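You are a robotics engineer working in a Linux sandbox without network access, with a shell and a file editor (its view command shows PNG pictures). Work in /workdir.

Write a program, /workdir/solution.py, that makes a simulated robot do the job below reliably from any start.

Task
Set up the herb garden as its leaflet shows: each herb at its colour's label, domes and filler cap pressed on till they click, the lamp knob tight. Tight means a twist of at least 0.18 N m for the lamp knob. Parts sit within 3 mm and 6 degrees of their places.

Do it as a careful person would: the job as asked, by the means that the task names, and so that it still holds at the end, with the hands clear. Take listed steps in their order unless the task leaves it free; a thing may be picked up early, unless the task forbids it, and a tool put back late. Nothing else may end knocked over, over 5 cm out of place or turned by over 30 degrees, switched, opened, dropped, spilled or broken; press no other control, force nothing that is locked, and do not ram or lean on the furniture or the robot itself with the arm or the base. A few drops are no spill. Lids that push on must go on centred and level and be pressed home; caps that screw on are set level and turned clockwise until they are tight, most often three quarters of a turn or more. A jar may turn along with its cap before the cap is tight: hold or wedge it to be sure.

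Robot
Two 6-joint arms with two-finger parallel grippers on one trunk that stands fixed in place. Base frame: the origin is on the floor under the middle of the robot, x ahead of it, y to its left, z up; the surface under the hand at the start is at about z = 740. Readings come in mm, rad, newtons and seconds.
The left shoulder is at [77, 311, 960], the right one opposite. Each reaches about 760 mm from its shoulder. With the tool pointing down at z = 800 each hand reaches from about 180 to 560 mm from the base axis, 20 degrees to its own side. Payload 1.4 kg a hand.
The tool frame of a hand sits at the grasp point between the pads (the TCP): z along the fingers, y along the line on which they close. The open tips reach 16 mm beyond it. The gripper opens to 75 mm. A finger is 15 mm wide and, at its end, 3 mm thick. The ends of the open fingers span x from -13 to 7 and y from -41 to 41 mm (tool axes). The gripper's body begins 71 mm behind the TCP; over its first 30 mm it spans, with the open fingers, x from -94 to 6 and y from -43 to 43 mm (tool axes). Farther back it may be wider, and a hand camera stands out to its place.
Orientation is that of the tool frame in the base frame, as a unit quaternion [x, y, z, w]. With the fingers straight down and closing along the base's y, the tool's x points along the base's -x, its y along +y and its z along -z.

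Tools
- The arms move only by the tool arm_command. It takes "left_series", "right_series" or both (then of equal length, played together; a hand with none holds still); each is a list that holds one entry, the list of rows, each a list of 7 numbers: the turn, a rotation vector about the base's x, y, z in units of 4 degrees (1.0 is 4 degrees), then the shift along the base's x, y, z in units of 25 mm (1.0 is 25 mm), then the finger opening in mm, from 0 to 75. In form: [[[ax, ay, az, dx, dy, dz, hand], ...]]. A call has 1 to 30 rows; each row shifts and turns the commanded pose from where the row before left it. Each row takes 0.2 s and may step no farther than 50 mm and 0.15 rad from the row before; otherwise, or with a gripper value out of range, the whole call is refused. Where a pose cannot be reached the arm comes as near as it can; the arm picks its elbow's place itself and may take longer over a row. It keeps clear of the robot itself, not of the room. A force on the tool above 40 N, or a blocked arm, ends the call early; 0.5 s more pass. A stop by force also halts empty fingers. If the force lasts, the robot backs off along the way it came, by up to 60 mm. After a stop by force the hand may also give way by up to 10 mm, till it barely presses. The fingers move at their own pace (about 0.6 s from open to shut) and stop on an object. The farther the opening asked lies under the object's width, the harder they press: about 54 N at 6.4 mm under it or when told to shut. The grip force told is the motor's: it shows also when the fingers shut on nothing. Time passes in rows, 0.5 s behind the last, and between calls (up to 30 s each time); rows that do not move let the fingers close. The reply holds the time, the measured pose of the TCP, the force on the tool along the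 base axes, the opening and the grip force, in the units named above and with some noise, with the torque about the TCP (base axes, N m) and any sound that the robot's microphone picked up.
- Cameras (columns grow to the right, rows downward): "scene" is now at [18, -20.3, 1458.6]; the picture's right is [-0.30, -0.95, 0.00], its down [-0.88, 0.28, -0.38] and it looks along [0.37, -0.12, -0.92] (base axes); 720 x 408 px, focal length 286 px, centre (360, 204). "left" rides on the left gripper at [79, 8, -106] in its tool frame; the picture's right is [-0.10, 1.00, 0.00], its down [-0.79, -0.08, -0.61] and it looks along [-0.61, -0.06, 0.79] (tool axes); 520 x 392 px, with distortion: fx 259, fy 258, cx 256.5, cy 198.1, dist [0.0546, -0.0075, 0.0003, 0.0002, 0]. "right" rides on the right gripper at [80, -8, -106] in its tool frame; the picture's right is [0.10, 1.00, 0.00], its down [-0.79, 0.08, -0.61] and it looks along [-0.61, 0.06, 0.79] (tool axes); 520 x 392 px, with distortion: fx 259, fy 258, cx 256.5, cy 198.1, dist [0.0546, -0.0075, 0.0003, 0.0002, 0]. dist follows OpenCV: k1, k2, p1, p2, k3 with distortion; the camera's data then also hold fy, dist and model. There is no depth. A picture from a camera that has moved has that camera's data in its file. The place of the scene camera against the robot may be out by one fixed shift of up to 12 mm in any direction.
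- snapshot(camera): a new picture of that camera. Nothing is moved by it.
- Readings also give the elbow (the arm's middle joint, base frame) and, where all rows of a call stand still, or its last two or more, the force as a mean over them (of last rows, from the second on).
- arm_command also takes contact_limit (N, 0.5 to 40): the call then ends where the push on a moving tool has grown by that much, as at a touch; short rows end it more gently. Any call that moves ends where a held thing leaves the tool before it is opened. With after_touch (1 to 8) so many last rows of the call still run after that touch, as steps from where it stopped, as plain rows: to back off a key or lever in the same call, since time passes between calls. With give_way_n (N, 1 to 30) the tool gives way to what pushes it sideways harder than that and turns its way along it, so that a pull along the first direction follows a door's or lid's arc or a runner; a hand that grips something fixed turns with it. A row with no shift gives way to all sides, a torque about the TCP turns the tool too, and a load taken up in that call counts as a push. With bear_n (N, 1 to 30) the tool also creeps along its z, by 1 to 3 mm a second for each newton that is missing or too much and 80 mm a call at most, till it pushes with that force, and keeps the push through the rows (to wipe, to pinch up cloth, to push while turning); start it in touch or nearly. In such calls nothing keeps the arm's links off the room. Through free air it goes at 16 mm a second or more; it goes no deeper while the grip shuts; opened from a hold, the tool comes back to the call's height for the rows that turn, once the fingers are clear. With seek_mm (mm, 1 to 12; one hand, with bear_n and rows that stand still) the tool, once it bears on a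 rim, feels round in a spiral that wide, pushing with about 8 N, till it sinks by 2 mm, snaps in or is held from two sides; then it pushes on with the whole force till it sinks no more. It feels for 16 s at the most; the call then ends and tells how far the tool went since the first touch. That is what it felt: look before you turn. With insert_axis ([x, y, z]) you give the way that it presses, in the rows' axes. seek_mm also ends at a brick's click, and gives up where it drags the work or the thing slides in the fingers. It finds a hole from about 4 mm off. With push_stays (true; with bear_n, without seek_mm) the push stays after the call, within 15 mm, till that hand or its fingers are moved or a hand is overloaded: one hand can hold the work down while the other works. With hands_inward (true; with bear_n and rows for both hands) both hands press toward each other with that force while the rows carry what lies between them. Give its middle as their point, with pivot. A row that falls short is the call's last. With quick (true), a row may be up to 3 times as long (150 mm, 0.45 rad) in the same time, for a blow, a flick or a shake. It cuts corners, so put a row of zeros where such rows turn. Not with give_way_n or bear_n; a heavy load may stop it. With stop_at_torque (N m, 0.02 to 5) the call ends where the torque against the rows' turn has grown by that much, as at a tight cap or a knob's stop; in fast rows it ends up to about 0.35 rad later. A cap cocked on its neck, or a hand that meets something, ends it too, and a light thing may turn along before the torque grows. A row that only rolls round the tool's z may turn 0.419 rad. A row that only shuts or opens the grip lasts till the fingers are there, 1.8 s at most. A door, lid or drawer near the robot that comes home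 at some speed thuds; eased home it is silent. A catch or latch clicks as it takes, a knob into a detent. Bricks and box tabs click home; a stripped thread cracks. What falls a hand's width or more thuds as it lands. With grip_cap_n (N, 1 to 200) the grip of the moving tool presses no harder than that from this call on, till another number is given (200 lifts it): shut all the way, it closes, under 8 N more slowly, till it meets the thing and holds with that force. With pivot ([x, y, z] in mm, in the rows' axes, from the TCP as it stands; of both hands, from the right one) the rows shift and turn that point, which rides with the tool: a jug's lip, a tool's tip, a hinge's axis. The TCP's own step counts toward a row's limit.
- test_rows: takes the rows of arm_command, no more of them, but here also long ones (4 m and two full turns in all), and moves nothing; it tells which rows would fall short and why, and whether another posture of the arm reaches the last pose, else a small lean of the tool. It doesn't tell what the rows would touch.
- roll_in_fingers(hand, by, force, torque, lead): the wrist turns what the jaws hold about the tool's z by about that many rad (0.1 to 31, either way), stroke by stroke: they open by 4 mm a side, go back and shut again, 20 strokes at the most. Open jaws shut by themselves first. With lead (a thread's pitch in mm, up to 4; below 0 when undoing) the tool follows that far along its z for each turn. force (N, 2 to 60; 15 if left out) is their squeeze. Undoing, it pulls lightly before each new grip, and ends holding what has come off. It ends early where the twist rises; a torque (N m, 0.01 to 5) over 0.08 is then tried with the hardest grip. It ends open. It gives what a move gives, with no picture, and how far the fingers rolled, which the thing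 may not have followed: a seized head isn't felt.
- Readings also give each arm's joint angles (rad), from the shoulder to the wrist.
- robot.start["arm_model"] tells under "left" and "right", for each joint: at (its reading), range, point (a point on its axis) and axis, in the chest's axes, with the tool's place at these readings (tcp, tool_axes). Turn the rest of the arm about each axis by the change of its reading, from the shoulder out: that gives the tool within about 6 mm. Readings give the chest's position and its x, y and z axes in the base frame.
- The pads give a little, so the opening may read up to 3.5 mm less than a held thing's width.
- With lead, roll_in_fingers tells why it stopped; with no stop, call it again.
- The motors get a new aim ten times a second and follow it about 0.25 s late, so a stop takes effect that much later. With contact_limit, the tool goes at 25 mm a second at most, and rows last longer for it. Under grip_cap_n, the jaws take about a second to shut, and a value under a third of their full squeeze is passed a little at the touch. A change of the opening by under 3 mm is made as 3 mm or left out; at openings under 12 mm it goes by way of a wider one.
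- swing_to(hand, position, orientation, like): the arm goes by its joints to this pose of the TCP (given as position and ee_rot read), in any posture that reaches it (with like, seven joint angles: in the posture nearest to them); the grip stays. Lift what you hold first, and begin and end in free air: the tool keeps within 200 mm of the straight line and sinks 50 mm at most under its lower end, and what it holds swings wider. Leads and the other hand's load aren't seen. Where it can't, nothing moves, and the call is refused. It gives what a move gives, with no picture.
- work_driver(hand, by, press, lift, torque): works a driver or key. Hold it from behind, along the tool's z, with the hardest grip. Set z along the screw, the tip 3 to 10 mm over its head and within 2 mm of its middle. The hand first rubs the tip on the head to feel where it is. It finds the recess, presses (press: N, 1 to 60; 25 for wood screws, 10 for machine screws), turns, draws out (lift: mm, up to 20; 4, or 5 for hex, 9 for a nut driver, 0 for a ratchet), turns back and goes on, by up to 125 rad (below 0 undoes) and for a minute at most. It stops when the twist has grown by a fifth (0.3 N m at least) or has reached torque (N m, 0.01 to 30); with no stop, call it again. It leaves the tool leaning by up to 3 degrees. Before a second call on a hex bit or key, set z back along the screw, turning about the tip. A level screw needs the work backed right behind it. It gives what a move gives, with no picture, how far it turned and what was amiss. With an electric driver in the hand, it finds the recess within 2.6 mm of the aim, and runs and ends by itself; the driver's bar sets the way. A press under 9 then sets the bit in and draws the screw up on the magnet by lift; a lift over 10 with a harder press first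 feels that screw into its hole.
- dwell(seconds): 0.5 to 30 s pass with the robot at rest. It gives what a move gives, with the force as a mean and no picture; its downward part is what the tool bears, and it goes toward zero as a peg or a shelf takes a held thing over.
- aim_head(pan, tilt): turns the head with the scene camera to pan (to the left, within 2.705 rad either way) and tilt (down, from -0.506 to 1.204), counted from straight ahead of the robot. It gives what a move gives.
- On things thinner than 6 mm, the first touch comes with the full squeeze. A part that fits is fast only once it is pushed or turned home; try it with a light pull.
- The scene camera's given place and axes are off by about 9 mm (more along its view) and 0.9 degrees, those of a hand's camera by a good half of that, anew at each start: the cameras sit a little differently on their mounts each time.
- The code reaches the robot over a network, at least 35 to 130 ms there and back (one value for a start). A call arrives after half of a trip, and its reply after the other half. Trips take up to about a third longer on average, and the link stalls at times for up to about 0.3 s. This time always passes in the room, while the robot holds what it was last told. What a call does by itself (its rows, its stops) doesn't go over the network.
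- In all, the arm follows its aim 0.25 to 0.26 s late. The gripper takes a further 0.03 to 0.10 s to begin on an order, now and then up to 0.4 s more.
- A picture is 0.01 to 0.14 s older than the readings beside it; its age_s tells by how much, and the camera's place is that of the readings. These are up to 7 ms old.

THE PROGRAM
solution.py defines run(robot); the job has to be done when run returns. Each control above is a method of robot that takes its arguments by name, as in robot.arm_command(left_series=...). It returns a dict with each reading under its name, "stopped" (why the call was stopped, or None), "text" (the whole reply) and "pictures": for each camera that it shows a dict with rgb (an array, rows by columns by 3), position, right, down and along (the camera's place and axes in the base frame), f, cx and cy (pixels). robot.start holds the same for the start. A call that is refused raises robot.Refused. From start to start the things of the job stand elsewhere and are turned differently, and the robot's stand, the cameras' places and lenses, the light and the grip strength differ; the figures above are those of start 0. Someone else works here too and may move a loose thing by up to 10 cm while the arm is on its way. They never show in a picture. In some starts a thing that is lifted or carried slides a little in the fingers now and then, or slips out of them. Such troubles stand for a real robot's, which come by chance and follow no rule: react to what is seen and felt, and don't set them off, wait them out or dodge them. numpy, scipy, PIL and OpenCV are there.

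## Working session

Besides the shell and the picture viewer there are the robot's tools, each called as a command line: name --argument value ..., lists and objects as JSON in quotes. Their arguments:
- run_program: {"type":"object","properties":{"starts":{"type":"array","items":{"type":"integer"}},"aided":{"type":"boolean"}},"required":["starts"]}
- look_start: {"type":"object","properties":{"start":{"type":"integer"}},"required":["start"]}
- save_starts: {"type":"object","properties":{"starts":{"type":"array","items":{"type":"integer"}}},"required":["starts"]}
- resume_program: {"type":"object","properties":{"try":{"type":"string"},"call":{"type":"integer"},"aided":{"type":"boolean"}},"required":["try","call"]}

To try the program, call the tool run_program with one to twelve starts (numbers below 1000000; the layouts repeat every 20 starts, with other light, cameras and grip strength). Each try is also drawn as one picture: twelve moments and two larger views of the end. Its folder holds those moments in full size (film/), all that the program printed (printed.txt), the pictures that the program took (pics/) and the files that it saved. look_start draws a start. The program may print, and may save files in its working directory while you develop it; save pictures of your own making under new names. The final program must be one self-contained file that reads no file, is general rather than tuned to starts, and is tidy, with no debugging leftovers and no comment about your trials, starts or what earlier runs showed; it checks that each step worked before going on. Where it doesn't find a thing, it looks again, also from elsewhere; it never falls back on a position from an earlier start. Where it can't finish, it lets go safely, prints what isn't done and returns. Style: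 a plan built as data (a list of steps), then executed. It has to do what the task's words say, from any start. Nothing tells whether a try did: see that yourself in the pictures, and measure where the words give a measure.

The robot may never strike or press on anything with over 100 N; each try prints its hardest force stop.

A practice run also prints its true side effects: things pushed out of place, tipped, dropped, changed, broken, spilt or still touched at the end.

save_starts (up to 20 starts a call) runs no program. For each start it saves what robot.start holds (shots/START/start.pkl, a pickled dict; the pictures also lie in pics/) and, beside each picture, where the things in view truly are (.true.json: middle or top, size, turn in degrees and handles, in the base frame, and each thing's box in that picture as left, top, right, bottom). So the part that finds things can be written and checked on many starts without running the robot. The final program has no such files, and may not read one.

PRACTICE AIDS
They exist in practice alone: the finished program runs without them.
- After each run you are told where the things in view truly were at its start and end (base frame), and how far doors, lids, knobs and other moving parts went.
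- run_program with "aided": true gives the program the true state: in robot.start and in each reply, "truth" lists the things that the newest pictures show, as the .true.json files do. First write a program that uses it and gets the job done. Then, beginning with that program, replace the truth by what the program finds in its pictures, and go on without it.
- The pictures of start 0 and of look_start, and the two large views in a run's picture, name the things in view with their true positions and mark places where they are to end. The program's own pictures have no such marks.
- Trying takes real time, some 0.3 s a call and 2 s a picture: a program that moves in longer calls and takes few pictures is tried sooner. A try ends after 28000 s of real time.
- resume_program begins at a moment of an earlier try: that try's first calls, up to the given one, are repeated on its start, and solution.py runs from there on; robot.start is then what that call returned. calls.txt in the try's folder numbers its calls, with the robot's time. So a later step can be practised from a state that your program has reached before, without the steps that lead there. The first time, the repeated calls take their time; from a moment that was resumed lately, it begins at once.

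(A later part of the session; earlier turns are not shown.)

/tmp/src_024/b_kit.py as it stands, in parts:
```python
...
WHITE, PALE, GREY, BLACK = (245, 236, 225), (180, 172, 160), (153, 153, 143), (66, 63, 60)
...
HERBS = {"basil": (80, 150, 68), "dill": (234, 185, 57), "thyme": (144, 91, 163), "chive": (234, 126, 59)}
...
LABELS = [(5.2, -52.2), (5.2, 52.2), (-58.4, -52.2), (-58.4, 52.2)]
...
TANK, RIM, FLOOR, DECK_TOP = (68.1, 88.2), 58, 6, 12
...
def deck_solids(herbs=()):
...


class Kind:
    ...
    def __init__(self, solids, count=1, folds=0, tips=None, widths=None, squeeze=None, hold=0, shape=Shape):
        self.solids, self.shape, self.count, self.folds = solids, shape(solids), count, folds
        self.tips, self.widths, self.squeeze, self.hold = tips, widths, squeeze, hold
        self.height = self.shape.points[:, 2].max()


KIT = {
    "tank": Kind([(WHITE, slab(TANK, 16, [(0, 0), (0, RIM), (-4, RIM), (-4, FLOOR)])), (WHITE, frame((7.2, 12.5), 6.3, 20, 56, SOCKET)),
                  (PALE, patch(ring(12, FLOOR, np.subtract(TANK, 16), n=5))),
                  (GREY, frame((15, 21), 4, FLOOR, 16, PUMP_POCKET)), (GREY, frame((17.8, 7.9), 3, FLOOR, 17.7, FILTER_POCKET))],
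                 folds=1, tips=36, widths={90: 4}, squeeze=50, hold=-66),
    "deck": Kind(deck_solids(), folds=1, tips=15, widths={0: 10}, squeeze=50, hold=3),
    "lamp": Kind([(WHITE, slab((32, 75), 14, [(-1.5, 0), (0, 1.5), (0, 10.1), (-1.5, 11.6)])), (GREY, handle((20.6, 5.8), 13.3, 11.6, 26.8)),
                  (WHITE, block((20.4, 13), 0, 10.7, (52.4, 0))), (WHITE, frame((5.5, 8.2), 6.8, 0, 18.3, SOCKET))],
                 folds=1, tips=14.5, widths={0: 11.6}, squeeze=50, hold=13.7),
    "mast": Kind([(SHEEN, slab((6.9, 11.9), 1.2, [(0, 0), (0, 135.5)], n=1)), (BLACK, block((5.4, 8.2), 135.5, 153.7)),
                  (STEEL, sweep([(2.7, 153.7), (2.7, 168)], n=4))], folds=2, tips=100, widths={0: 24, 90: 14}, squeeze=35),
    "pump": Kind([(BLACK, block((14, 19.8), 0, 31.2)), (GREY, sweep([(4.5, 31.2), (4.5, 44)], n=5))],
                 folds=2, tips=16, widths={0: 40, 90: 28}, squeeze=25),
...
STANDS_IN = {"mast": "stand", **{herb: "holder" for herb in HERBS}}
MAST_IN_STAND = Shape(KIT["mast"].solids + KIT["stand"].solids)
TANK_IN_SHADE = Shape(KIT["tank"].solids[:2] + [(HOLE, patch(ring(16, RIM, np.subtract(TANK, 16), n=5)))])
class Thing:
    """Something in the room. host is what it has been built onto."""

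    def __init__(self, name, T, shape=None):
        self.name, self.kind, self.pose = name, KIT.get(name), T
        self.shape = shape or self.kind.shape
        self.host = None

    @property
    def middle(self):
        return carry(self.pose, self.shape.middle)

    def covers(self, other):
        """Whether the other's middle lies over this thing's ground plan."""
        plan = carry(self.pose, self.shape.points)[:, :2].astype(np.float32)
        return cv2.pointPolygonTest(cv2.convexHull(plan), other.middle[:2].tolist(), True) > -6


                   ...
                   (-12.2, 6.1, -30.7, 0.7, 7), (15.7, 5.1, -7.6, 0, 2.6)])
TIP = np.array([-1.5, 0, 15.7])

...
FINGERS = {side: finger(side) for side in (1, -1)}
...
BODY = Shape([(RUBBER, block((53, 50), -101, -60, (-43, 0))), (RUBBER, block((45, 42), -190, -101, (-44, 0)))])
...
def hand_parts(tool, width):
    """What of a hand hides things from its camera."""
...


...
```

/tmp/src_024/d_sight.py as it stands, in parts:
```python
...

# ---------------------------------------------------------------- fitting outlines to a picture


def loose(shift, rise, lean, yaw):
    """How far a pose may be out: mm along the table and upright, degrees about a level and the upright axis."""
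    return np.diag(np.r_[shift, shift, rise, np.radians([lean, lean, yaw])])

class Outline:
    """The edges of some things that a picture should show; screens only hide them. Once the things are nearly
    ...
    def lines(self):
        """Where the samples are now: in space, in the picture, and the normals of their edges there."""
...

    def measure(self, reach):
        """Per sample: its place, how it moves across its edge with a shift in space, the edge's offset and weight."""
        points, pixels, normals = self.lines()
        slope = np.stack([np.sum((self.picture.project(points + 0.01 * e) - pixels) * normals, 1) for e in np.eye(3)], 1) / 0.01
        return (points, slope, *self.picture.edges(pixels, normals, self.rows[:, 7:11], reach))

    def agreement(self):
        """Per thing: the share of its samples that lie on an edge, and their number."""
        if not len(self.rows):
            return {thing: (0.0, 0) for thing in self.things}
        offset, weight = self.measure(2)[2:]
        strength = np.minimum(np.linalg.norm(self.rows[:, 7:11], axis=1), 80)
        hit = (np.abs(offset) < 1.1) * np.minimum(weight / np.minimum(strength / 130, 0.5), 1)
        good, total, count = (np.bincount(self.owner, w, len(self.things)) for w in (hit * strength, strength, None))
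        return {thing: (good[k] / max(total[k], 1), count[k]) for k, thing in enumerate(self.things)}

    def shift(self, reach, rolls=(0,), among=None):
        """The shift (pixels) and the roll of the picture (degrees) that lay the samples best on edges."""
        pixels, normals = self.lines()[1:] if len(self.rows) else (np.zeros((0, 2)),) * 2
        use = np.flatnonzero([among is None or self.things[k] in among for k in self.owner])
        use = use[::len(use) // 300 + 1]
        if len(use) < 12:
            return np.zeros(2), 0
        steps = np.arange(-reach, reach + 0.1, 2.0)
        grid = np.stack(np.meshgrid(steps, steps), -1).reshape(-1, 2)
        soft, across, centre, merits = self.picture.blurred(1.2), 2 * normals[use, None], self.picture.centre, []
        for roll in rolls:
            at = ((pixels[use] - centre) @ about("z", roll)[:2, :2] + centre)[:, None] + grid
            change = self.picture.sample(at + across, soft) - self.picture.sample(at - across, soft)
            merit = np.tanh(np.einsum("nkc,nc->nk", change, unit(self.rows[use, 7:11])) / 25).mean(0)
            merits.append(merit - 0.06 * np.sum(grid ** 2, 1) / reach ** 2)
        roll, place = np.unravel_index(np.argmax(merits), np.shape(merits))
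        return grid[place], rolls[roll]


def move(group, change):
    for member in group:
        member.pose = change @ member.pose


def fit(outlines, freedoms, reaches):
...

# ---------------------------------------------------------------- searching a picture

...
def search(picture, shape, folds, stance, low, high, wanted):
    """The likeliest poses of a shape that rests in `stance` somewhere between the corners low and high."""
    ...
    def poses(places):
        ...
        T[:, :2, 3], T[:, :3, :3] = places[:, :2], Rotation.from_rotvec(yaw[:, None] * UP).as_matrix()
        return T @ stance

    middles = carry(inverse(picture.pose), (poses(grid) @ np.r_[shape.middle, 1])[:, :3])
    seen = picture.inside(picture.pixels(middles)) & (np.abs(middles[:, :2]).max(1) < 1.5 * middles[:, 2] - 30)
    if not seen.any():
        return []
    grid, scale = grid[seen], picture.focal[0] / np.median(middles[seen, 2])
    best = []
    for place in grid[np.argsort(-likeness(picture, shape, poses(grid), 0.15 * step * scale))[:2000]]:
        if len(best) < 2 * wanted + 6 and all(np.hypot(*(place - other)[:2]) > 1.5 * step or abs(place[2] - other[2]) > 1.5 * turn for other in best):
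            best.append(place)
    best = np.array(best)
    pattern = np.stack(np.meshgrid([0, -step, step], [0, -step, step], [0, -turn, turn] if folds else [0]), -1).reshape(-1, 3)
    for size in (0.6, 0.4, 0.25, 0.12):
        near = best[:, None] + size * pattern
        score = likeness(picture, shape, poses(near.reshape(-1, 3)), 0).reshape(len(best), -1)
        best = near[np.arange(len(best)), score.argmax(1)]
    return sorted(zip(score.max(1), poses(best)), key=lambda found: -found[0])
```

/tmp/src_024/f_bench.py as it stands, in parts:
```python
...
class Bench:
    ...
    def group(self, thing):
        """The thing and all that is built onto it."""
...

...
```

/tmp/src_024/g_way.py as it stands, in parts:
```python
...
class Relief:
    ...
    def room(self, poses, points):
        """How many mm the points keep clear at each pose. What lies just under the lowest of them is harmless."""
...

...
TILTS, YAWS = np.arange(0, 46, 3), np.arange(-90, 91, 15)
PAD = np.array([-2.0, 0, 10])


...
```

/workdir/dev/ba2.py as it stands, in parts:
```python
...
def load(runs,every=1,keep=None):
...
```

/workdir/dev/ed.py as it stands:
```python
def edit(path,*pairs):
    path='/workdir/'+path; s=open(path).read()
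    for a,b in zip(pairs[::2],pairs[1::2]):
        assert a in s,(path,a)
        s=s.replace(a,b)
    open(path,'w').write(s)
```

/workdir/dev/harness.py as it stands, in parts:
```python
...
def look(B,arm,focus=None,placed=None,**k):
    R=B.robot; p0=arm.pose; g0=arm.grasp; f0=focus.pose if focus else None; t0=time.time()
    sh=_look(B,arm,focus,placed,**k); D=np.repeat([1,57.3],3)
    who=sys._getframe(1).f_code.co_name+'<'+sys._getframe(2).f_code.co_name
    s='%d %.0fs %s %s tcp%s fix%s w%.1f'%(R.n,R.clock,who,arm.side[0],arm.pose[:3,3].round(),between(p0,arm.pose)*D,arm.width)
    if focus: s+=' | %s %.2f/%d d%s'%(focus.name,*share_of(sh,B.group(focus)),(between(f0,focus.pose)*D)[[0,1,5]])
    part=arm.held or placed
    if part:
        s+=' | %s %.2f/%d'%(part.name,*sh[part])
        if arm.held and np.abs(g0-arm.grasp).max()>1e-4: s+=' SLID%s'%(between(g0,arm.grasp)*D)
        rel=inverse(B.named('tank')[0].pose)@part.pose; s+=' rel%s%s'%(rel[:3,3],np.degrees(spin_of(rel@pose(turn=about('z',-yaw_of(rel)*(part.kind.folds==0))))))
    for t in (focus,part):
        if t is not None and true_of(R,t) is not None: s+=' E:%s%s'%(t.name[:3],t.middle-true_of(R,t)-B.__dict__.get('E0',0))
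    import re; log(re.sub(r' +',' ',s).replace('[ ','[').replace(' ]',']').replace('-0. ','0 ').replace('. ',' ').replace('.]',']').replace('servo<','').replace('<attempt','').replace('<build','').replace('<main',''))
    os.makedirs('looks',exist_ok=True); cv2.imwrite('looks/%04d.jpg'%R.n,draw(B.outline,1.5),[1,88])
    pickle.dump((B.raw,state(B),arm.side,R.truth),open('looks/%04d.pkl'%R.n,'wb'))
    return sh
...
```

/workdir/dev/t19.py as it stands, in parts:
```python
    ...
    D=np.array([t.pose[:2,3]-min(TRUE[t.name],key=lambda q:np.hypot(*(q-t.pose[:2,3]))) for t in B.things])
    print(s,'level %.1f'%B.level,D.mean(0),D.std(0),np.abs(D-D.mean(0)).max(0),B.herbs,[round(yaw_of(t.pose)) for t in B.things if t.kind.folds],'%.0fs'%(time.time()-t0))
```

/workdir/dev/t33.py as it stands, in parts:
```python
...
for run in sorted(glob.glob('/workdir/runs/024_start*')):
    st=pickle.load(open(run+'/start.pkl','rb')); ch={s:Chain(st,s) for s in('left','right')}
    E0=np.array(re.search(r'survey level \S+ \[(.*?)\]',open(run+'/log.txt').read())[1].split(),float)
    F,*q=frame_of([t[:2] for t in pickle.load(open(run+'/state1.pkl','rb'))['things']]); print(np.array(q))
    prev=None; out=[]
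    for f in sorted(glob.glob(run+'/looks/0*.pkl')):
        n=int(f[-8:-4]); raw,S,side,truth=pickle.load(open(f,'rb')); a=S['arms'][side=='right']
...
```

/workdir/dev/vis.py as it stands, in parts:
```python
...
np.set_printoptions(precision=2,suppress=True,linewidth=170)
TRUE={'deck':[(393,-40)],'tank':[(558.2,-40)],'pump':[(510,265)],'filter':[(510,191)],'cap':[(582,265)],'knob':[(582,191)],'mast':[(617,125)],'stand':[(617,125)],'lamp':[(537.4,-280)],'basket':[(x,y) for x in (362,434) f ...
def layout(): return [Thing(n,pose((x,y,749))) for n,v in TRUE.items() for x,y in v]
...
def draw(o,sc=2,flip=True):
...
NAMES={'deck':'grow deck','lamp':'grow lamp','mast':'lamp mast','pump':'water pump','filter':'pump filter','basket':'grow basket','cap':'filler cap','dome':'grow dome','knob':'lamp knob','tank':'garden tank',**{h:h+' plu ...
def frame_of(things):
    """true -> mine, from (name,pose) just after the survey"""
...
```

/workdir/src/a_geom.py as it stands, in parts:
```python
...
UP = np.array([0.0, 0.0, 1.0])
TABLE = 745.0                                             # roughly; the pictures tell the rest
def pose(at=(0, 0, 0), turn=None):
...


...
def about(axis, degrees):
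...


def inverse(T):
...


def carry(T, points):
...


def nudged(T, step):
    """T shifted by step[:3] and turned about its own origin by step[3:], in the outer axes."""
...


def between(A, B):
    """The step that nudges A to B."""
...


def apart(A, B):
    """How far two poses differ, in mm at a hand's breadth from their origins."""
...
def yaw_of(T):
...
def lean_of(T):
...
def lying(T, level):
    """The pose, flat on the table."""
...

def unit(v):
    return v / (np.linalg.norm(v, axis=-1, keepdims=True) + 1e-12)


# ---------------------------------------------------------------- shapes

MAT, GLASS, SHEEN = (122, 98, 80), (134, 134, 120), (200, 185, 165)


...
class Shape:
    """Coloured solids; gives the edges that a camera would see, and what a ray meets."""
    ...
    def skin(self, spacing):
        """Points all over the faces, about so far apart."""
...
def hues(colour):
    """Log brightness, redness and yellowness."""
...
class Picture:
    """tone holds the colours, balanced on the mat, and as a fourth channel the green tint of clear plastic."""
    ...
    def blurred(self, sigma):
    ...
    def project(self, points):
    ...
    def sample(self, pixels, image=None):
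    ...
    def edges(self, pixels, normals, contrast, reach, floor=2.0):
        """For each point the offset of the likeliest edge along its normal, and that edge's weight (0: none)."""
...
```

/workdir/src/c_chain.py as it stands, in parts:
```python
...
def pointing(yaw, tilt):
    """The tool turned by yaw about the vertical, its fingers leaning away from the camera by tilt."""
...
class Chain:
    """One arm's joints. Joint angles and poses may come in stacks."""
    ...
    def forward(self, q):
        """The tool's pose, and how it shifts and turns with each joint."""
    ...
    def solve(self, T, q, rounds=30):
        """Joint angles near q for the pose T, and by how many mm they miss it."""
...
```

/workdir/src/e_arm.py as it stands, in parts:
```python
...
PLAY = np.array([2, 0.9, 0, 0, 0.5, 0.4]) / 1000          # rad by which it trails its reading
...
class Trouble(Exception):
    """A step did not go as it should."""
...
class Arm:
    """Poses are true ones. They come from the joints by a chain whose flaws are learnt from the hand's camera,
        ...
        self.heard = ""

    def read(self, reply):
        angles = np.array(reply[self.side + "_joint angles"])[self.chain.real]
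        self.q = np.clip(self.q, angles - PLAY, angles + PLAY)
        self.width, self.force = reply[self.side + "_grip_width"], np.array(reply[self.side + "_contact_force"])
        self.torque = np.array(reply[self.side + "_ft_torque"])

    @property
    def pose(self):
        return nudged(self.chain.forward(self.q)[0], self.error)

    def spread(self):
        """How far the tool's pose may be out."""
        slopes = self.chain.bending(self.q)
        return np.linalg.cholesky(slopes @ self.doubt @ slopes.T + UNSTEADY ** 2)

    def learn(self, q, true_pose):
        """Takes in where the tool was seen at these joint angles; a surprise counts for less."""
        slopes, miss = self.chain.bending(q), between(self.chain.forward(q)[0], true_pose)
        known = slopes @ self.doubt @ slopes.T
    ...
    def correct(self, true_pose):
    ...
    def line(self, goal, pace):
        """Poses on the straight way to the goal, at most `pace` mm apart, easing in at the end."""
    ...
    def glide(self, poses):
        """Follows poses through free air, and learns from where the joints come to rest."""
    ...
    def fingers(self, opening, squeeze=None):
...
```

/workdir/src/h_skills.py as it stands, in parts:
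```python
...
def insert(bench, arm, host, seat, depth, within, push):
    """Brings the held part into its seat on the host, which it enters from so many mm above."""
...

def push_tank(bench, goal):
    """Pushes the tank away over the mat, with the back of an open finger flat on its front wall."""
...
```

```bash
cd /workdir/dev; python3 - <<'E'
from ed import edit
s=open('/workdir/src/d_sight.py').read()
a=s.index('    def measure(self, reach):'); b=s.index('# ---------------------------------------------------------------- searching a picture')
s=s[:a]+'''    def measure(self, reach):
        """Per sample: its place, how it moves across its edge with a shift in space, the edge's offset and weight.
        Edges more than 8 pixels off are sought for all samples as one."""
        points, pixels, normals = self.lines()
        slope = np.stack([np.sum((self.picture.project(points + 0.01 * e) - pixels) * normals, 1) for e in np.eye(3)], 1) / 0.01
        if reach > 8:
            return points, slope, np.sum((self.laid(pixels, normals, reach) - pixels) * normals, 1), np.full(len(pixels), 0.1)
        return (points, slope, *self.picture.edges(pixels, normals, self.rows[:, 7:11], reach))

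    def laid(self, pixels, normals, reach):
        """The pixels, shifted and rolled so that they lie best on edges."""
        use, steps = slice(0, None, len(pixels) // 300 + 1), np.arange(-reach, reach + 0.1, 2.0)
        grid = np.stack(np.meshgrid(steps, steps), -1).reshape(-1, 2)
        soft, across, centre, tried = self.picture.blurred(1.2), 2 * normals[use, None], pixels.mean(0), []
        for roll in np.arange(-(reach // 8), reach // 8 + 1) * 2.0:
            rolled = (pixels - centre) @ about("z", roll)[:2, :2] + centre
            at = rolled[use, None] + grid
            change = self.picture.sample(at + across, soft) - self.picture.sample(at - across, soft)
            merit = np.tanh(np.einsum("nkc,nc->nk", change, unit(self.rows[use, 7:11])) / 25).mean(0)
            merit -= 0.06 * (np.sum(grid ** 2, 1) + 4 * roll ** 2) / reach ** 2
            tried.append((merit.max(), rolled + grid[merit.argmax()]))
        return best(tried)

    def agreement(self):
        """Per thing: the share of its samples that lie on an edge, and their number."""
        if not len(self.rows):
            return {thing: (0.0, 0) for thing in self.things}
        offset, weight = self.measure(2)[2:]
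        strength = np.minimum(np.linalg.norm(self.rows[:, 7:11], axis=1), 80)
        hit = (np.abs(offset) < 1.1) * np.minimum(weight / np.minimum(strength / 130, 0.5), 1)
        good, total, count = (np.bincount(self.owner, w, len(self.things)) for w in (hit * strength, strength, None))
        return {thing: (good[k] / max(total[k], 1), count[k]) for k, thing in enumerate(self.things)}


def share_of(shares, things, most=np.inf):
    """How well some things show together, each counting for so many points at most; and at how many points."""
    share, count = np.transpose([shares[thing] for thing in things])
    count = np.minimum(count, most)
    return share @ count / max(count.sum(), 1), count.sum()


def move(group, change):
    for member in group:
        member.pose = change @ member.pose


class Freedom:
    """Things and pictures that may move as one, turning about a centre; moved counts in units of the spread."""

    def __init__(self, group, spread, centre=None):
        self.group, self.spread, self.moved = group, spread, np.zeros(6)
        self.centre = group[0].middle if centre is None else centre

    def go(self, moved):
        was, now = (nudged(pose(self.centre), self.spread @ step) for step in (self.moved, moved))
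        move(self.group, now @ inverse(was))
        self.moved = moved


def fit(views, freedoms, *stages, placed=True):
    """Lays things' outlines on the edges in some views (picture, things, screens), and tells how the last view agrees.
    Each stage draws the outlines anew and lists how far off edges are sought. Things may look a little swollen or shrunk."""
    for reaches in stages:
        outlines = [Outline(*view, placed) for view in views]
        swell = block_diag(*[outline.rows[:, 11:] * np.eye(len(outline.things))[outline.owner] for outline in outlines])
        swell = swell[:, swell.any(0)]
        for reach in reaches if len(swell) > 5 else ():
            blocks = []
            for outline in (outline for outline in outlines if len(outline.rows)):
                points, slope, offset, weight = outline.measure(reach)
                columns = [offset[:, None], weight[:, None]]
                for free in freedoms:
                    sign = np.array([thing in free.group for thing in outline.things], float)[outline.owner] - (outline.picture in free.group)
                    columns.append(sign[:, None] * np.c_[slope, np.cross(points - free.centre, slope)] @ free.spread)
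                blocks.append(np.hstack(columns))
            table = np.c_[np.vstack(blocks), swell]
            offset, weight, J = table[:, 0], table[:, 1], table[:, 2:]
            moved, step = np.concatenate([free.moved for free in freedoms] + [np.zeros(swell.shape[1])]), np.zeros(J.shape[1])
            for _ in range(5):
                trust = weight / (1 + ((offset - J @ step) / (0.3 * reach)) ** 2)
                step = np.linalg.solve(J.T @ (J * trust[:, None]) + PRIOR * np.eye(len(step)), J.T @ (trust * offset) - PRIOR * moved)
            for k, free in enumerate(freedoms):
                free.go((moved + step)[6 * k:6 * k + 6])
    return outlines[-1].agreement()


'''+s[b:]
s=s.replace('''to a picture


def loose''','''to a picture

PRIOR = 1.5                                               # what a pose's spread counts for beside one clear edge point


def loose''')
s=s.replace('''    best = []
    for place in grid''','''    peaks = []
    for place in grid''').replace('''        if len(best) < 2 * wanted + 6 and all(np.hypot(*(place - other)[:2]) > 1.5 * step or abs(place[2] - other[2]) > 1.5 * turn for other in best):
            best.append(place)
    best = np.array(best)''','''        if len(peaks) < 2 * wanted + 6 and all(np.hypot(*(place - other)[:2]) > 1.5 * step or abs(place[2] - other[2]) > 1.5 * turn for other in peaks):
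            peaks.append(place)
    peaks = np.array(peaks)''').replace('near = best[:, None]','near = peaks[:, None]').replace('reshape(len(best), -1)','reshape(len(peaks), -1)').replace('best = near[np.arange(len(best))','peaks = near[np.arange(len(peaks))').replace('poses(best))','poses(peaks))')
open('/workdir/src/d_sight.py','w').write(s)
edit('src/a_geom.py','''def unit(v):
    return v / (np.linalg.norm(v, axis=-1, keepdims=True) + 1e-12)
''','''def unit(v):
    return v / (np.linalg.norm(v, axis=-1, keepdims=True) + 1e-12)


def best(rated):
    """Of some (merit, item), the item with the greatest merit."""
    return max(rated, key=lambda pair: pair[0])[1]
''')
E
grep -n "best" /workdir/src/*.py | grep -v "^.*d_sight"; sed -n 1,40p /workdir/runs/024_start17/printed.txt; grep -n "STOP\|SOUND" /workdir/runs/024_start17/log.txt | head -20;  grep -n "STOP" /workdir/runs/024_start19/log.txt | head; ls /workdir/runs/024_start16/looks | grep ^s
```

```text
/workdir/src/a_geom.py:83:def best(rated):
/workdir/src/f_bench.py:212:        best = (before + 0.15, was)
/workdir/src/f_bench.py:218:            best = max(best, (outline.agreement()[part][0], part.pose), key=lambda pair: pair[0])
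/workdir/src/f_bench.py:219:        part.pose = best[1]
/workdir/src/g_way.py:98:    kind, relief, best = thing.kind, Relief(bench, [thing]), (np.inf,)
/workdir/src/g_way.py:112:        if cost[i, j, k] < best[0]:
/workdir/src/g_way.py:113:            best = (cost[i, j, k], arm, tools[i, k], holds[i][1], turned @ pose(turn=about("z", holds[j][0] - holds[i][0])))
/workdir/src/g_way.py:114:    if best[0] == np.inf:
/workdir/src/g_way.py:116:    return best[1:]
basket into the deck: the left arm stopped: stopped in row 15 (left hand): the held thing left the tool; the commanded pose is now the measured one
basket into the deck: the basket is gone
basket into the deck: no hand can bring the basket to its place
basket into the deck: no hand can bring the basket to its place
basket into the deck: the basket is gone
basket into the deck: the basket is gone
basket into the deck: the basket is gone
GAVE UP at 9 basket into the deck
calls 355 clock 527 real 943
89:  SOUND 235 heard: snap
108:  STOP 273 stopped in row 15 (left hand): the held thing left the tool; the commanded pose is now the measured one
49:  STOP 141 stopped in row 9 (left hand): the held thing left the tool; the commanded pose is now the measured one
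s0004.pkl
s0006.pkl
s0008.pkl
s0011.pkl
s0014.pkl
s0017.pkl
s0021.pkl
s0024.pkl
s0027.pkl
```

```bash
cd /workdir/dev; python3 - <<'E'
from ed import edit
edit('src/d_sight.py','''        outlines = [Outline(*view, placed) for view in views]
''','''        outlines = [Outline(*view, placed and max(reaches) < 7) for view in views]
''','''    return outlines[-1].agreement()

''','''    return outlines[-1].agreement()


def refit(view, free, farthest, bonus=0.0):
    """Seeks edges ever farther off till the view agrees well, and keeps what agrees best for how far it moves things.
    The bonus is for staying. Tells the agreement."""
    start, shares = free.moved, Outline(*view, True).agreement()
    rated = [(share_of(shares, view[1], 100)[0] + bonus, (start, shares))]
    for first in (first for first in [(5, 4), (16, 6, 4), (32, 8, 6, 4)] if first[0] <= farthest):
        if max(merit for merit, _ in rated) < 0.65:
            free.go(start)
            shares = fit([view], [free], first, (3, 2))
            rated.append((share_of(shares, view[1], 100)[0] - min(0.025 * np.linalg.norm(free.moved), 0.3), (free.moved, shares)))
    moved, shares = best(rated)
    free.go(moved)
    return shares

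''')
edit('src/b_kit.py','''    """Something in the room. host is what it has been built onto."""''','''    """Something in the room. host is what it has been built onto, stand what it came in."""''',
'''        self.host = None

''','''        self.host = self.stand = None
        self.lost = False

''','''        self.height = self.shape.points[:, 2].max()

''','''        self.height = self.shape.points[:, 2].max()

    def stances(self):
        """The poses in which it can lie on a level, upright first."""
        points, found = self.shape.points, [np.eye(4)]
        weight = self.shape.skin(4).mean(0)
        for axis in "yx"[:1 + bool(self.folds)]:
            turns = np.array([about(axis, angle) for angle in range(-20, 201)])
            heights = -((points - weight) @ turns[:, 2].T).min(0)
            for k in range(50, 201):
                if heights[k] == heights[k - 20:k + 21].min() and heights[k] < min(heights[k - 20], heights[k + 20]) - 0.5:
                    found += [pose((0, 0, -(points @ turns[k, 2]).min()), turns[k])] * (axis == "y" or k < 190)
        return found

''')
E
cat > /workdir/src/f_bench.py <<'E'
from d_sight import *
from e_arm import *

# ---------------------------------------------------------------- what stands where

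REGION = np.array([(300.0, -420), (690, 420)])
HEAD_VIEWS = [(0, 0.95), (0.35, 1.15), (-0.35, 1.15)]
HAND_VIEWS = [((350, 200, 245), 12, 0), ((380, 230, 175), 8, 75), ((470, 220, 200), 15, 30)]
PARKED = (300, 370, 275)
SLIDE = np.diag([1, 0.4, 3, *np.radians([1.0, 4.0, 1.0])])     # how a part may shift between fingers that close along y


class Bench:
    """The things on the table, kept up from pictures."""

    def __init__(self, robot):
        self.robot, self.things, self.level = robot, [], TABLE
        self.arms = [Arm(robot, side) for side in ("left", "right")]
        self.herbs = self.extent = self.home = self.site = self.picture = None

    def named(self, name):
        return [thing for thing in self.things if thing.name == name]

    def one(self, name):
        return self.named(name)[0]

    def group(self, thing):
        """The thing and all that is built onto it."""
        return [thing] + [member for other in self.things if other.host is thing for member in self.group(other)]

    def standing(self, but=()):
        return [thing for thing in self.things if not (thing.lost or thing in but or any(thing is arm.held for arm in self.arms))]

    def snap(self, camera):
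        reply = self.robot.snapshot(camera=camera)
        for arm in self.arms:
            arm.heard += reply["text"]
        self.picture = Picture(reply["pictures"][camera])
        return self.picture

    def spot(self, arm, place, tilt=0):
        """The tool's pose at a place given for the left hand, as a height over the table."""
        return pose(np.multiply(place, (1, arm.sign, 1)) + self.level * UP, pointing(0, tilt))

    def find(self, picture, name, region, known, screens=(), wanted=1):
        """Upright things of this name in the picture that aren't among the known ones, the clearest first."""
        kind, rated = KIT[name], []
        for shape in [kind.shape] + [MAST_IN_STAND] * (name == "mast"):
            for score, T in search(picture, shape, kind.folds, pose(self.level * UP), *region, wanted + 1):
                thing = Thing(name, T, shape)
                if score > 0.2 and not any(other.covers(thing) for other in known if other.kind.count):
                    free = Freedom([thing], loose(4, 0, 0, 8 * bool(kind.folds)))
                    share, count = fit([(picture, [thing], screens)], [free], (5, 3), (2, 2), placed=False)[thing]
                    rated.append((score + share * count / (count + 4), Thing(name, thing.pose)))
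        found = []
        for merit, thing in sorted(rated, key=lambda pair: -pair[0]):
            if merit > 0.9 and len(found) < wanted and not any(other.covers(thing) for other in found):
                found.append(thing)
        return found

    def lacking(self):
        return [name for name, kind in KIT.items() if len(self.named(name)) < kind.count]

    def gather(self, picture, screens=()):
        """Adds the parts that are still lacking."""
        for name in self.lacking():
            for thing in self.find(picture, name, REGION, self.things, screens, KIT[name].count - len(self.named(name))):
                self.things.append(thing)
                if name in STANDS_IN:
                    thing.stand = Thing(STANDS_IN[name], thing.pose)
                    self.things.append(thing.stand)

    def calibrate(self, arm, shots):
        """Finds how the camera sits on the hand, from the fingers in these (picture, opening)."""
        views = [(picture, [Thing("finger", pose((0, side * width / 2, 0)), FINGERS[side]) for side in (1, -1)],
                  [Thing("hand", np.eye(4), BODY)]) for picture, width in shots]
        pictures = [picture for picture, _ in shots]
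        for picture in pictures:
            picture.pose = arm.mount
        fit(views, [Freedom(pictures, loose(4, 4, 0.5, 0.5), arm.mount[:3, 3])], (24,), (8, 6, 5, 4), (3, 2, 2), placed=False)
        arm.mount = pictures[0].pose

    def measure_extent(self):
        points = np.vstack([carry(thing.pose, thing.shape.points) for thing in self.things if thing.kind.count])
        self.extent = np.array([points.min(0), points.max(0)])[:, :2]

    def add_mat(self, views):
        """Takes the rim of the mat, on whose middle the kit lies, as a landmark if it shows."""
        mat, rated = Thing("mat", np.eye(4)), []
        views = [(picture, [mat], self.things + hand) for picture, _, hand in views]
        for offset in itertools.product((-9, 0, 9), repeat=2):
            mat.pose = pose((*self.extent.mean(0) + offset, self.level), about("z", yaw_of(self.one("tank").pose)))
            fit(views, [Freedom([mat], loose(5, 0, 0, 2))], (6, 5, 4), (3, 2))
            merit = np.mean([np.prod(Outline(*view, True).agreement()[mat]) for view in views])
            rated.append((merit, mat.pose))
        mat.pose = best(rated)
        print("  mat", [round(m) for m, _ in rated])
        if max(merit for merit, _ in rated) > 30:
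            self.things.append(mat)

    def survey(self):
        """Finds all the parts, how the hands' cameras sit, and how the arms err."""
        for arm in self.arms:
            arm.glide(arm.line(self.spot(arm, PARKED), 35))
        for pan, tilt in HEAD_VIEWS:
            self.robot.aim_head(pan=pan, tilt=tilt)
            scene = self.snap("scene")
            if self.things:
                refit((scene, self.things, []), Freedom([scene], loose(5, 5, 1, 1), scene.pose[:3, 3]), 16)
            self.gather(scene)
            if not self.lacking():
                break
        if len(self.things) < 3:
            raise Trouble("the kit is not to be seen")
        views, stops = [(scene, self.things, [])], []
        for arm in self.arms:
            shots = []
            for place, tilt, opening in HAND_VIEWS:
                arm.opening = opening
                arm.glide(arm.line(self.spot(arm, place, tilt), 35))
                arm.fingers(opening)
                shots.append((self.snap(arm.side), arm.width, arm.q, arm.pose))
            arm.glide(arm.line(self.spot(arm, PARKED), 35))
            self.calibrate(arm, [shot[:2] for shot in shots])
            for picture, width, q, tool in shots:
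                picture.pose, hand = tool @ arm.mount, hand_parts(tool, width)
                fit([(picture, self.things, hand)], [Freedom([picture, *hand], loose(10, 10, 3, 3), picture.pose[:3, 3])], (32,), (8, 6, 4, 3))
                self.gather(picture, hand)
                views.append((picture, self.things, hand))
                stops.append((arm, q, tool, picture))
        if self.lacking():
            raise Trouble("not found: " + ", ".join(self.lacking()))
        fit(views, [Freedom([picture, *hand], loose(5, 5, 2, 2), picture.pose[:3, 3]) for picture, _, hand in views]
            + [Freedom([thing, thing.stand or Thing("stand", thing.pose)], loose(4, 0, 0, 4 * bool(thing.kind.folds)))
               for thing in self.things if thing.kind.count], (5, 4, 3), (3, 2, 2))
        self.measure_extent()
        self.add_mat(views)
        self.read_labels(scene)
        shift = np.mean([between(picture.pose @ inverse(arm.mount), tool)[:3] for arm, _, tool, picture in stops], 0)
        move(self.things, pose(shift))
        self.level, self.extent = self.level + shift[2], self.extent + shift[:2]
        for arm, q, _, picture in stops:
            arm.learn(q, pose(shift) @ picture.pose @ inverse(arm.mount))
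        self.home = self.one("tank").pose
        self.site = pose(self.one("deck").pose[:3, 3] + (4, 0, 0), self.home[:3, :3])

    def read_labels(self, picture):
        """Which herb belongs in which hole."""
        deck = self.one("deck")
        spots = np.array([(x + dx, y + dy, DECK_TOP) for x, y in LABELS for dx in (-2, 0, 2) for dy in range(-15, 16, 3)])
        seen = hues(picture.sample(picture.project(carry(deck.pose, spots)))).reshape(len(LABELS), -1, 3)[..., 1:].mean(1)
        seen = unit(seen - hues(GREY)[1:])
        self.herbs = max(itertools.permutations(HERBS),
                         key=lambda order: np.sum(seen * unit(hues([HERBS[herb] for herb in order])[:, 1:] - hues(GREY)[1:])))
        deck.shape = Shape(deck_solids(self.herbs))

    def freedom(self, thing):
        """How a thing that is in focus may be out."""
        turn = 1.5 * bool(thing.kind.folds)
        if thing.in_stand:
            return Freedom([thing], loose(0.7, 0, 1, turn), thing.pose[:3, 3])
        play = 0.5 * bool(thing.host)
        return Freedom(self.group(thing), loose(1.5, play, play, turn))

    def find_again(self, thing, screens, share):
        """Looks round a thing that shows badly, and moves it to where it shows clearly better."""
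        group, was = self.group(thing), thing.pose
        others = self.standing(group)
        view, rated = (self.picture, group, others + screens), [(max(0.6, share + 0.3), was)]
        if not thing.in_stand:
            rated.append((share_of(refit(view, Freedom(group, loose(5, 0, 0, 5 * bool(thing.kind.folds))), 16), group)[0], thing.pose))
        for found in self.find(self.picture, thing.name, np.clip(was[:2, 3] + [[-130], [130]], *REGION), others, screens):
            if not (thing.stand and np.linalg.norm(between(thing.stand.pose, found.pose)[:3]) < 25):
                turn = yaw_of(was) - yaw_of(found.pose)
                move(group, found.pose @ pose(turn=about("z", (turn, 0, 180 * round(turn / 180))[thing.kind.folds])) @ inverse(thing.pose))
                rated.append((share_of(fit([view], [self.freedom(thing)], (3, 2)), group)[0], thing.pose))
        move(group, best(rated) @ inverse(thing.pose))
        if apart(was, thing.pose) > 1: print("  moved", thing.name, round(share, 2), [round(m, 2) for m, _ in rated], between(was, thing.pose)[:3])

    def look(self, arm, focus=None, placed=None):
        """Sets the arm, what it holds and the thing in focus right by a picture from the hand; a part just placed
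        may lie any way. Tells how well each thing shows, and at how many points."""
        picture, things, held = self.snap(arm.side), self.standing(), [arm.held] if arm.held else []
        picture.pose, hand = arm.pose @ arm.mount, hand_parts(arm.pose, arm.width)
        camera = Freedom([picture, *hand, *held], arm.spread(), arm.pose[:3, 3])
        shares = refit((picture, things, hand + held), camera, 32, -0.1)
        freedoms = []
        for thing in (thing for thing in things if thing is focus or not thing.host and thing is not placed):
            share, count = share_of(shares, self.group(thing))
            if thing.kind.count and not thing.host and (share < 0.5 and count > 8 if thing is focus else share < 0.2 and count > 30):
                self.find_again(thing, hand + held, share)
            if thing is not focus and count > 8:
                freedoms.append(Freedom(self.group(thing), loose(0.5, 0, 0, 0.3 * bool(thing.kind.folds))))
        sought = [self.freedom(focus)] if focus else []
        sought += [Freedom([placed], loose(0.5, 2, 1.5, 2 * bool(placed.kind.folds)))] if placed else []
        shares = fit([(picture, things + held, hand)], [camera, *sought, *freedoms], (4, 3, 2, 2))
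        for free in freedoms:
            free.go(0.2 * free.moved)
        arm.correct(picture.pose @ inverse(arm.mount))
        if held and not arm.held.shape.clear:
            slide = Freedom(held, np.kron(np.eye(2), about("z", yaw_of(arm.pose))) @ SLIDE, carry(arm.pose, PAD))
            refit((picture, held, things + hand), slide, 16, 0.15)
            arm.grasp = inverse(arm.pose) @ arm.held.pose
        return shares
E
python3 - <<'E'
from ed import edit
edit('src/b_kit.py','''    def covers(self''','''    @property
    def in_stand(self):
        return bool(self.stand) and np.linalg.norm(between(self.stand.pose, self.pose)[:3]) < 8

    def covers(self''','''TIP = np.array([-1.5, 0, 15.7])''','''TIP, PAD = np.array([-1.5, 0, 15.7]), np.array([-2.0, 0, 10])''')
edit('src/g_way.py','''PAD = np.array([-2.0, 0, 10])
''','')
E
cat > replay.py <<'E'
"""offline replay of recorded runs: survey, then the looks"""
import sys,glob,re,os,pickle,time
from vis import *
from f_bench import *
import f_bench
np.set_printoptions(precision=1,suppress=True,linewidth=220)
D=np.repeat([1,57.3],3)
class Fake:
    def __init__(s,start): s.start=start; s.queue=[]
    def aim_head(s,**k): pass
    def snapshot(s,camera): return dict(text='',pictures={camera:s.queue.pop(0)[0]})
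def setarm(a,d): a.q=d['q'].copy(); a.width=d['width']
def survey(run):
    R=Fake(pickle.load(open(run+'/start.pkl','rb'))); B=Bench(R)
    n1=pickle.load(open(run+'/state1.pkl','rb'))['n']
    R.queue=[pickle.load(open(f,'rb')) for f in sorted(glob.glob(run+'/looks/s*.pkl')) if int(f[-8:-4])<=n1]
    snap=B.snap
    def sn(c):
        if c=='scene' and R.queue[0][2]!='scene': R.queue.insert(0,sn.last)
        while R.queue[0][2]!=c: R.queue.pop(0)
        sn.last=R.queue[0]
        for a,d in zip(B.arms,R.queue[0][1]['arms']): setarm(a,d)
        return snap(c)
    B.snap=sn
    for a in B.arms: a.glide=a.fingers=lambda *k:None
    B.survey(); del B.snap
    return B
def short(s): return re.sub(r' +',' ',s).replace('[ ','[').replace(' ]',']').replace('-0. ','0 ').replace('. ',' ').replace('.]',']')
def true_of(truth,t,F):
    c=[carry(F,e['centre']) for e in truth or [] if e['name'].startswith(NAMES.get(t.name,'?'))]
    c=min(c,key=lambda p:np.linalg.norm(p-t.middle)) if c else None
    return None if c is None or np.linalg.norm(c-t.middle)>40 else c
def replay(run,out,last=9999,pics=()):
    B=survey(run); F,*q=frame_of([(t.name,t.pose) for t in B.things])
    print(run[-7:],'level %.1f'%B.level,np.array(q),[carry(inverse(F),t.pose[:3,3]) for t in B.named('mat')],B.herbs,file=out)
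    st=B.robot.start; ch={s:Chain(st,s) for s in('left','right')}
    S1=pickle.load(open(run+'/state1.pkl','rb'))
    mine=[min(B.named(n),key=lambda t:np.linalg.norm(t.pose[:3,3]-T[:3,3]),default=None) for n,T,_ in S1['things']]
    L={int(m[1]):m for m in (re.match(r'(\d+) \d+s (\S+) [lr] tcp[^|]*(?:\| (\w+) \S+ d\[)?',l) for l in open(run+'/log.txt')) if m}
    prevq={}; wasHeld={}; prevS=S1
    for f in sorted(glob.glob(run+'/looks/0*.pkl')):
        n=int(f[-8:-4])
        if n>last: break
        raw,S,side,truth=pickle.load(open(f,'rb')); k=int(side=='right'); a,d=B.arms[k],S['arms'][k]; who=L[n][2]
        old=a.pose; oq=a.q; setarm(a,d); a.q=a.q-PLAY*np.array(d['way']); a.error=a.error*np.exp(-(apart(old,a.pose)/80)**2)
        rec=nudged(ch[side].forward(d['q'])[0],d['error']); rel=a.pose@inverse(rec)
        placed=None
        for b,e in zip(B.arms,S['arms']):
            h=None if e['held'] is None else mine[e['held']]
            if h is not b.held:
                if b.held is not None and b is a:
                    t=b.held; i=mine.index(t)
                    if who.startswith('seated'): placed=t; t.pose=placed_pose(B,mine,t,run,n,S,rel)
                    else: t.pose=lying(t.pose,B.level)
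                b.held=h
                if h is not None: b.grasp=inverse(lastpose)@h.pose
                if h is not None and h.name=='deck' and n>100 and S['things'][e['held']][1][2,3]>B.level+40 and who.startswith('insert'): B.one('tank').shape=TANK_IN_SHADE
            if h is not None: h.pose=b.pose@b.grasp
        for t,(nm,T,h) in zip(mine,S['things']):
            if t is None: continue
            host=None if h is None else mine[h]
            if host is not t.host:
                if nm=='deck' and host: move(B.group(host),lying(t.pose,B.level)@inverse(host.pose))
                t.host=host
                if host: t.pose=host.pose@inverse(prevS['things'][h][1])@prevS['things'][h][1]@inverse(S['things'][h][1])@T
        focus=None
        if L[n][3]:
            c=[(np.abs(S['things'][i][1]-prevS['things'][i][1]).max()*1e3-np.linalg.norm(t.pose[:3,3]-a.pose[:3,3])*1e3,i) for i,t in enumerate(mine) if t is not None and t.name==L[n][3] and t is not a.held and (not t.host or t.name=='lamp')]
            focus=mine[max(c)[1]] if c else None
        if who.startswith('push_tank') and focus: move(B.group(focus),lying(rel@S['things'][mine.index(focus)][1],B.level)@inverse(focus.pose))
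        if who.startswith('screw') and 'knob' in open(run+'/log.txt').read() and False: pass
        B.robot.queue=[(raw,)]; p0=a.pose; g0=a.grasp; f0=focus.pose if focus else None; t0=time.time(); n0=placed and placed.pose
        f_bench.print=lambda *x:print(*x,file=out)
        sh=B.look(a,focus,placed); lastpose=a.pose
        s='%d %s %s tcp%s fix%s %.2f %.1fs'%(n,who[:9],side[0],a.pose[:3,3].round(),between(p0,a.pose)*D,share_of(sh,B.standing(),100)[0],time.time()-t0)
        if focus: s+=' | %s %.2f/%d d%s'%(focus.name,*share_of(sh,B.group(focus)),(between(f0,focus.pose)*D)[[0,1,5]])
        part=a.held or placed
        if part:
            s+=' | %s %.2f/%d'%(part.name,*sh[part])
            if a.held and np.abs(g0-a.grasp).max()>1e-4: s+=' SLID%s'%(between(g0,a.grasp)*D)
            if placed: s+=' MISS%s'%(between(n0,placed.pose)*D)
        for t in (focus,part):
            if t is not None and true_of(truth,t,F) is not None: s+=' E:%s%s'%(t.name[:3],t.middle-true_of(truth,t,F))
        print(short(s),file=out,flush=True); prevS=S
        if n in pics: cv2.imwrite('/workdir/pics/r%d.jpg'%n,draw(Outline(B.picture,B.standing()+[a.held]*bool(a.held),hand_parts(a.pose,a.width),True),1.5))
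    return B
def placed_pose(B,mine,t,run,n,S,rel):
    from i_job import PLAN
    step=max(int(m[1]) for m in re.finditer(r'== STEP (\d+) call (\d+)',open(run+'/log.txt').read()) if int(m[2])<n)
    j=PLAN[step][2]; host=B.one(j.host); T=host.pose@(j.seat if j.rest is None else j.rest)
    turn=yaw_of(inverse(T)@t.pose)
    return T@pose(turn=about('z',(turn,0,180*round(turn/180))[t.kind.folds]))
if __name__=='__main__':
    os.makedirs('/tmp/rp',exist_ok=True)
    for s in sys.argv[1].split(','):
        run=glob.glob('/workdir/runs/'+(s if '_' in s else '024_start'+s))[0]
        with open('/tmp/rp/%s.txt'%s,'w') as out:
            f_bench.print=lambda *x:print(*x,file=out)
            replay(run,out,int(sys.argv[2]) if len(sys.argv)>2 else 9999,list(map(int,sys.argv[3:])))
E
export OMP_NUM_THREADS=1 OPENBLAS_NUM_THREADS=1; (time python3 replay.py 1,2,3,4,5,13 0) 2>&1 | tail -5 & (python3 replay.py 14,15,16,17,18,19 0) 2>&1 | tail; wait; cat /tmp/rp/*.txt; python3 -c "
from vis import *
for n,k in KIT.items():
    if k.count: print(n,[(round(lean_of(T)),round(T[2,3],1),round(yaw_of(T))) for T in k.stances()])"
```

```text
real	1m37.115s
user	1m33.848s
sys	0m2.332s
  mat [52, 52, 43, 53, 52, 43, 52, 53, 42]
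_start1 level 747.6 [-0.9  4.3  1.7] [array([491.4, -38.5, 749. ])] ('dill', 'basil', 'chive', 'thyme')
  mat [55, 55, 41, 55, 55, 40, 54, 54, 40]
start13 level 746.9 [-0.1  3.9  1.3] [array([491.5, -39.5, 749. ])] ('dill', 'basil', 'chive', 'thyme')
  mat [33, 36, 27, 55, 58, 47, 55, 57, 47]
start14 level 747.8 [-0.   4.3  1.7] [array([491.4, -38.7, 749. ])] ('dill', 'basil', 'chive', 'thyme')
  mat [43, 42, 33, 43, 42, 33, 43, 42, 33]
start15 level 746.0 [-0.4  4.1  1.5] [array([491.5, -41.8, 749. ])] ('dill', 'basil', 'chive', 'thyme')
  mat [44, 46, 23, 46, 49, 37, 47, 50, 38]
start16 level 747.9 [-0.2  3.9  1.4] [array([491.7, -39.6, 749. ])] ('dill', 'basil', 'chive', 'thyme')
  mat [44, 46, 35, 43, 46, 36, 44, 46, 36]
start17 level 746.1 [-0.6  4.1  1.5] [array([491.6, -38.8, 749. ])] ('dill', 'basil', 'chive', 'thyme')
  mat [43, 43, 31, 43, 42, 32, 43, 43, 31]
start18 level 745.5 [1.1 4.  1.4] [array([491.4, -39.4, 749. ])] ('dill', 'basil', 'chive', 'thyme')
  mat [65, 64, 43, 66, 65, 46, 65, 65, 46]
start19 level 749.1 [0.1 3.5 1.2] [array([491.8, -40. , 749. ])] ('dill', 'basil', 'chive', 'thyme')
  mat [50, 43, 27, 55, 53, 46, 55, 54, 45]
_start2 level 746.4 [-0.7  4.2  1.6] [array([491.4, -42.2, 749. ])] ('dill', 'basil', 'chive', 'thyme')
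  mat [44, 44, 29, 54, 56, 48, 55, 56, 47]
_start3 level 746.3 [-0.4  4.4  2. ] [array([491., -38., 749.])] ('dill', 'basil', 'chive', 'thyme')
  mat [41, 46, 22, 49, 49, 37, 49, 49, 36]
_start4 level 747.3 [1.3 3.9 1.4] [array([491.7, -39.4, 749. ])] ('dill', 'basil', 'chive', 'thyme')
  mat [38, 42, 31, 52, 55, 45, 53, 56, 45]
_start5 level 747.5 [0.4 4.2 1.6] [array([491.4, -38.6, 749. ])] ('dill', 'basil', 'chive', 'thyme')
tank [(0, np.float64(0.0), 0), (180, np.float64(58.0), 0), (90, np.float64(88.2), 0)]
deck [(0, np.float64(0.0), 0), (180, np.float64(29.0), 0)]
lamp [(0, np.float64(0.0), 0), (180, np.float64(26.8), 0)]
mast [(0, np.float64(0.0), 0), (90, np.float64(6.9), 0), (90, np.float64(11.9), 0)]
pump [(0, np.float64(0.0), 0), (90, np.float64(14.0), 0), (90, np.float64(19.8), 0), (140, np.float64(36.6), -180)]
filter [(0, np.float64(0.0), 0), (90, np.float64(17.0), 0), (180, np.float64(34.0), 0), (90, np.float64(7.0), 0)]
basket [(0, np.float64(0.0), 0), (77, np.float64(11.8), 0), (180, np.float64(47.6), 0)]
basil [(0, np.float64(0.0), 0), (85, np.float64(9.2), 0), (180, np.float64(56.0), 0)]
dill [(0, np.float64(0.0), 0), (85, np.float64(9.2), 0), (180, np.float64(56.0), 0)]
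thyme [(0, np.float64(0.0), 0), (85, np.float64(9.2), 0), (180, np.float64(56.0), 0)]
chive [(0, np.float64(0.0), 0), (85, np.float64(9.2), 0), (180, np.float64(56.0), 0)]
cap [(0, np.float64(0.0), 0), (180, np.float64(20.5), 0)]
knob [(0, np.float64(0.0), 0), (90, np.float64(12.2), 0), (180, np.float64(16.0), 0)]
dome [(0, np.float64(0.0), 0), (92, np.float64(23.0), 0)]
```

```bash
cd /workdir/dev; python3 - <<'E'
from ed import edit
edit('src/f_bench.py','''        fit(views, [Freedom([picture, *hand], loose(5, 5, 2, 2), picture.pose[:3, 3]) for picture, _, hand in views]
            + [Freedom([thing, thing.stand or Thing("stand", thing.pose)], loose(4, 0, 0, 4 * bool(thing.kind.folds)))
               for thing in self.things if thing.kind.count], (5, 4, 3), (3, 2, 2))
        self.measure_extent()
        self.add_mat(views)
''','''        self.adjust(views)
        self.add_mat(views)
        self.adjust(views)
''','''    def measure_extent(self):
''','''    def adjust(self, views):
        """Sets the cameras and the things right together."""
        stands = [thing.stand for thing in self.things]
        groups = [[thing] + [thing.stand] * bool(thing.stand) for thing in self.things if thing not in stands]
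        fit(views, [Freedom([picture, *hand], loose(8, 8, 2, 2), picture.pose[:3, 3]) for picture, _, hand in views]
            + [Freedom(group, loose(6, 0, 0, 4 * bool(group[0].kind.folds))) for group in groups], (5, 4, 3), (3, 2, 2))
''','''        for offset in itertools.product((-9, 0, 9), repeat=2):''','''        for offset in itertools.product((-7, 3), repeat=2):''')
edit('dev/vis.py',"'deck':[(393,-40)]","'deck':[(396.5,-40)]")
E
cat > par.sh <<'E'
#!/bin/bash
export OMP_NUM_THREADS=1 OPENBLAS_NUM_THREADS=1; cd /workdir/dev
echo $1 | tr ',' '\n' | xargs -P2 -I{} python3 replay.py {} ${@:2}
E
chmod +x par.sh; ./par.sh 1,2,3,4,5,13,14,15,16,17,18,19 0; cat /tmp/rp/*.txt | cut -c1-90; python3 - <<'E'
from replay import *
B=survey('/workdir/runs/024_start3'); F=frame_of([(t.name,t.pose) for t in B.things])[0]
for t in B.things: print(t.name,carry(inverse(F),t.pose[:3,3]),round(yaw_of(inverse(F)@t.pose),1))
E
```

```text
  mat [53, 53, 54, 53]
_start1 level 749.2 [-1.   3.8  1.5] [array([492.1, -39.9, 749. ])] ('dill', 'basil', 'chi
  mat [52, 52, 52, 52]
start13 level 747.6 [-0.2  3.6  1.5] [array([492. , -39.9, 749. ])] ('dill', 'basil', 'chi
  mat [44, 44, 58, 58]
start14 level 749.2 [0.  3.9 1.6] [array([492.3, -40. , 749. ])] ('dill', 'basil', 'chive'
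  mat [41, 41, 42, 42]
start15 level 747.2 [-0.4  3.7  1.5] [array([492. , -39.9, 749. ])] ('dill', 'basil', 'chi
  mat [45, 45, 47, 49]
start16 level 748.8 [-0.3  3.8  1.5] [array([492., -40., 749.])] ('dill', 'basil', 'chive'
  mat [45, 45, 46, 46]
start17 level 747.3 [-0.7  3.7  1.5] [array([492.1, -39.9, 749. ])] ('dill', 'basil', 'chi
  mat [42, 43, 42, 42]
start18 level 746.4 [1.  3.8 1.6] [array([491.5, -39.9, 749. ])] ('dill', 'basil', 'chive'
  mat [65, 66, 67, 67]
start19 level 749.1 [0.1 3.7 1.5] [array([492.1, -40.1, 749. ])] ('dill', 'basil', 'chive'
  mat [52, 52, 55, 55]
_start2 level 747.9 [-0.7  3.7  1.5] [array([492.1, -40. , 749. ])] ('dill', 'basil', 'chi
  mat [52, 55, 57, 57]
_start3 level 748.6 [-0.4  3.8  1.5] [array([492. , -39.9, 749. ])] ('dill', 'basil', 'chi
  mat [38, 44, 49, 49]
_start4 level 748.1 [1.3 3.9 1.6] [array([491.8, -39.8, 749. ])] ('dill', 'basil', 'chive'
  mat [45, 46, 57, 57]
_start5 level 748.9 [0.4 3.8 1.5] [array([492. , -39.9, 749. ])] ('dill', 'basil', 'chive'
  mat [52, 55, 57, 57]
tank [558.5 -40.5 749. ] 0.0
deck [393.3 -40.4 749. ] 0.0
lamp [ 537.8 -280.5  749. ] 0.0
mast [617.3 124.8 749. ] 0.8
stand [617.3 124.8 749. ] 0.8
pump [510.5 265.1 749. ] 0.2
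filter [510.3 190.7 749. ] 179.4
basket [434.3 264.8 749. ] -147.6
basket [434.3 190.7 749. ] -155.9
basket [362.3 190.7 749. ] -151.3
basket [362.2 264.8 749. ] -141.8
basil [357.  117.8 749. ] -162.0
holder [357.  117.8 749. ] -162.0
dill [417.1 117.8 749. ] -164.8
holder [417.1 117.8 749. ] -164.8
thyme [477.2 117.8 749. ] -166.9
holder [477.2 117.8 749. ] -166.9
chive [537.  117.7 749. ] -168.5
holder [537.  117.7 749. ] -168.5
cap [582.4 265.  749. ] -155.3
knob [582.3 194.8 749. ] -161.8
dome [ 361.2 -297.7  749. ] 134.7
dome [ 440.8 -215.5  749. ] 149.2
dome [ 361.4 -215.2  749. ] 143.2
dome [ 441.  -297.2  749. ] 141.2
mat [492.  -39.9 749. ] 0.0
```

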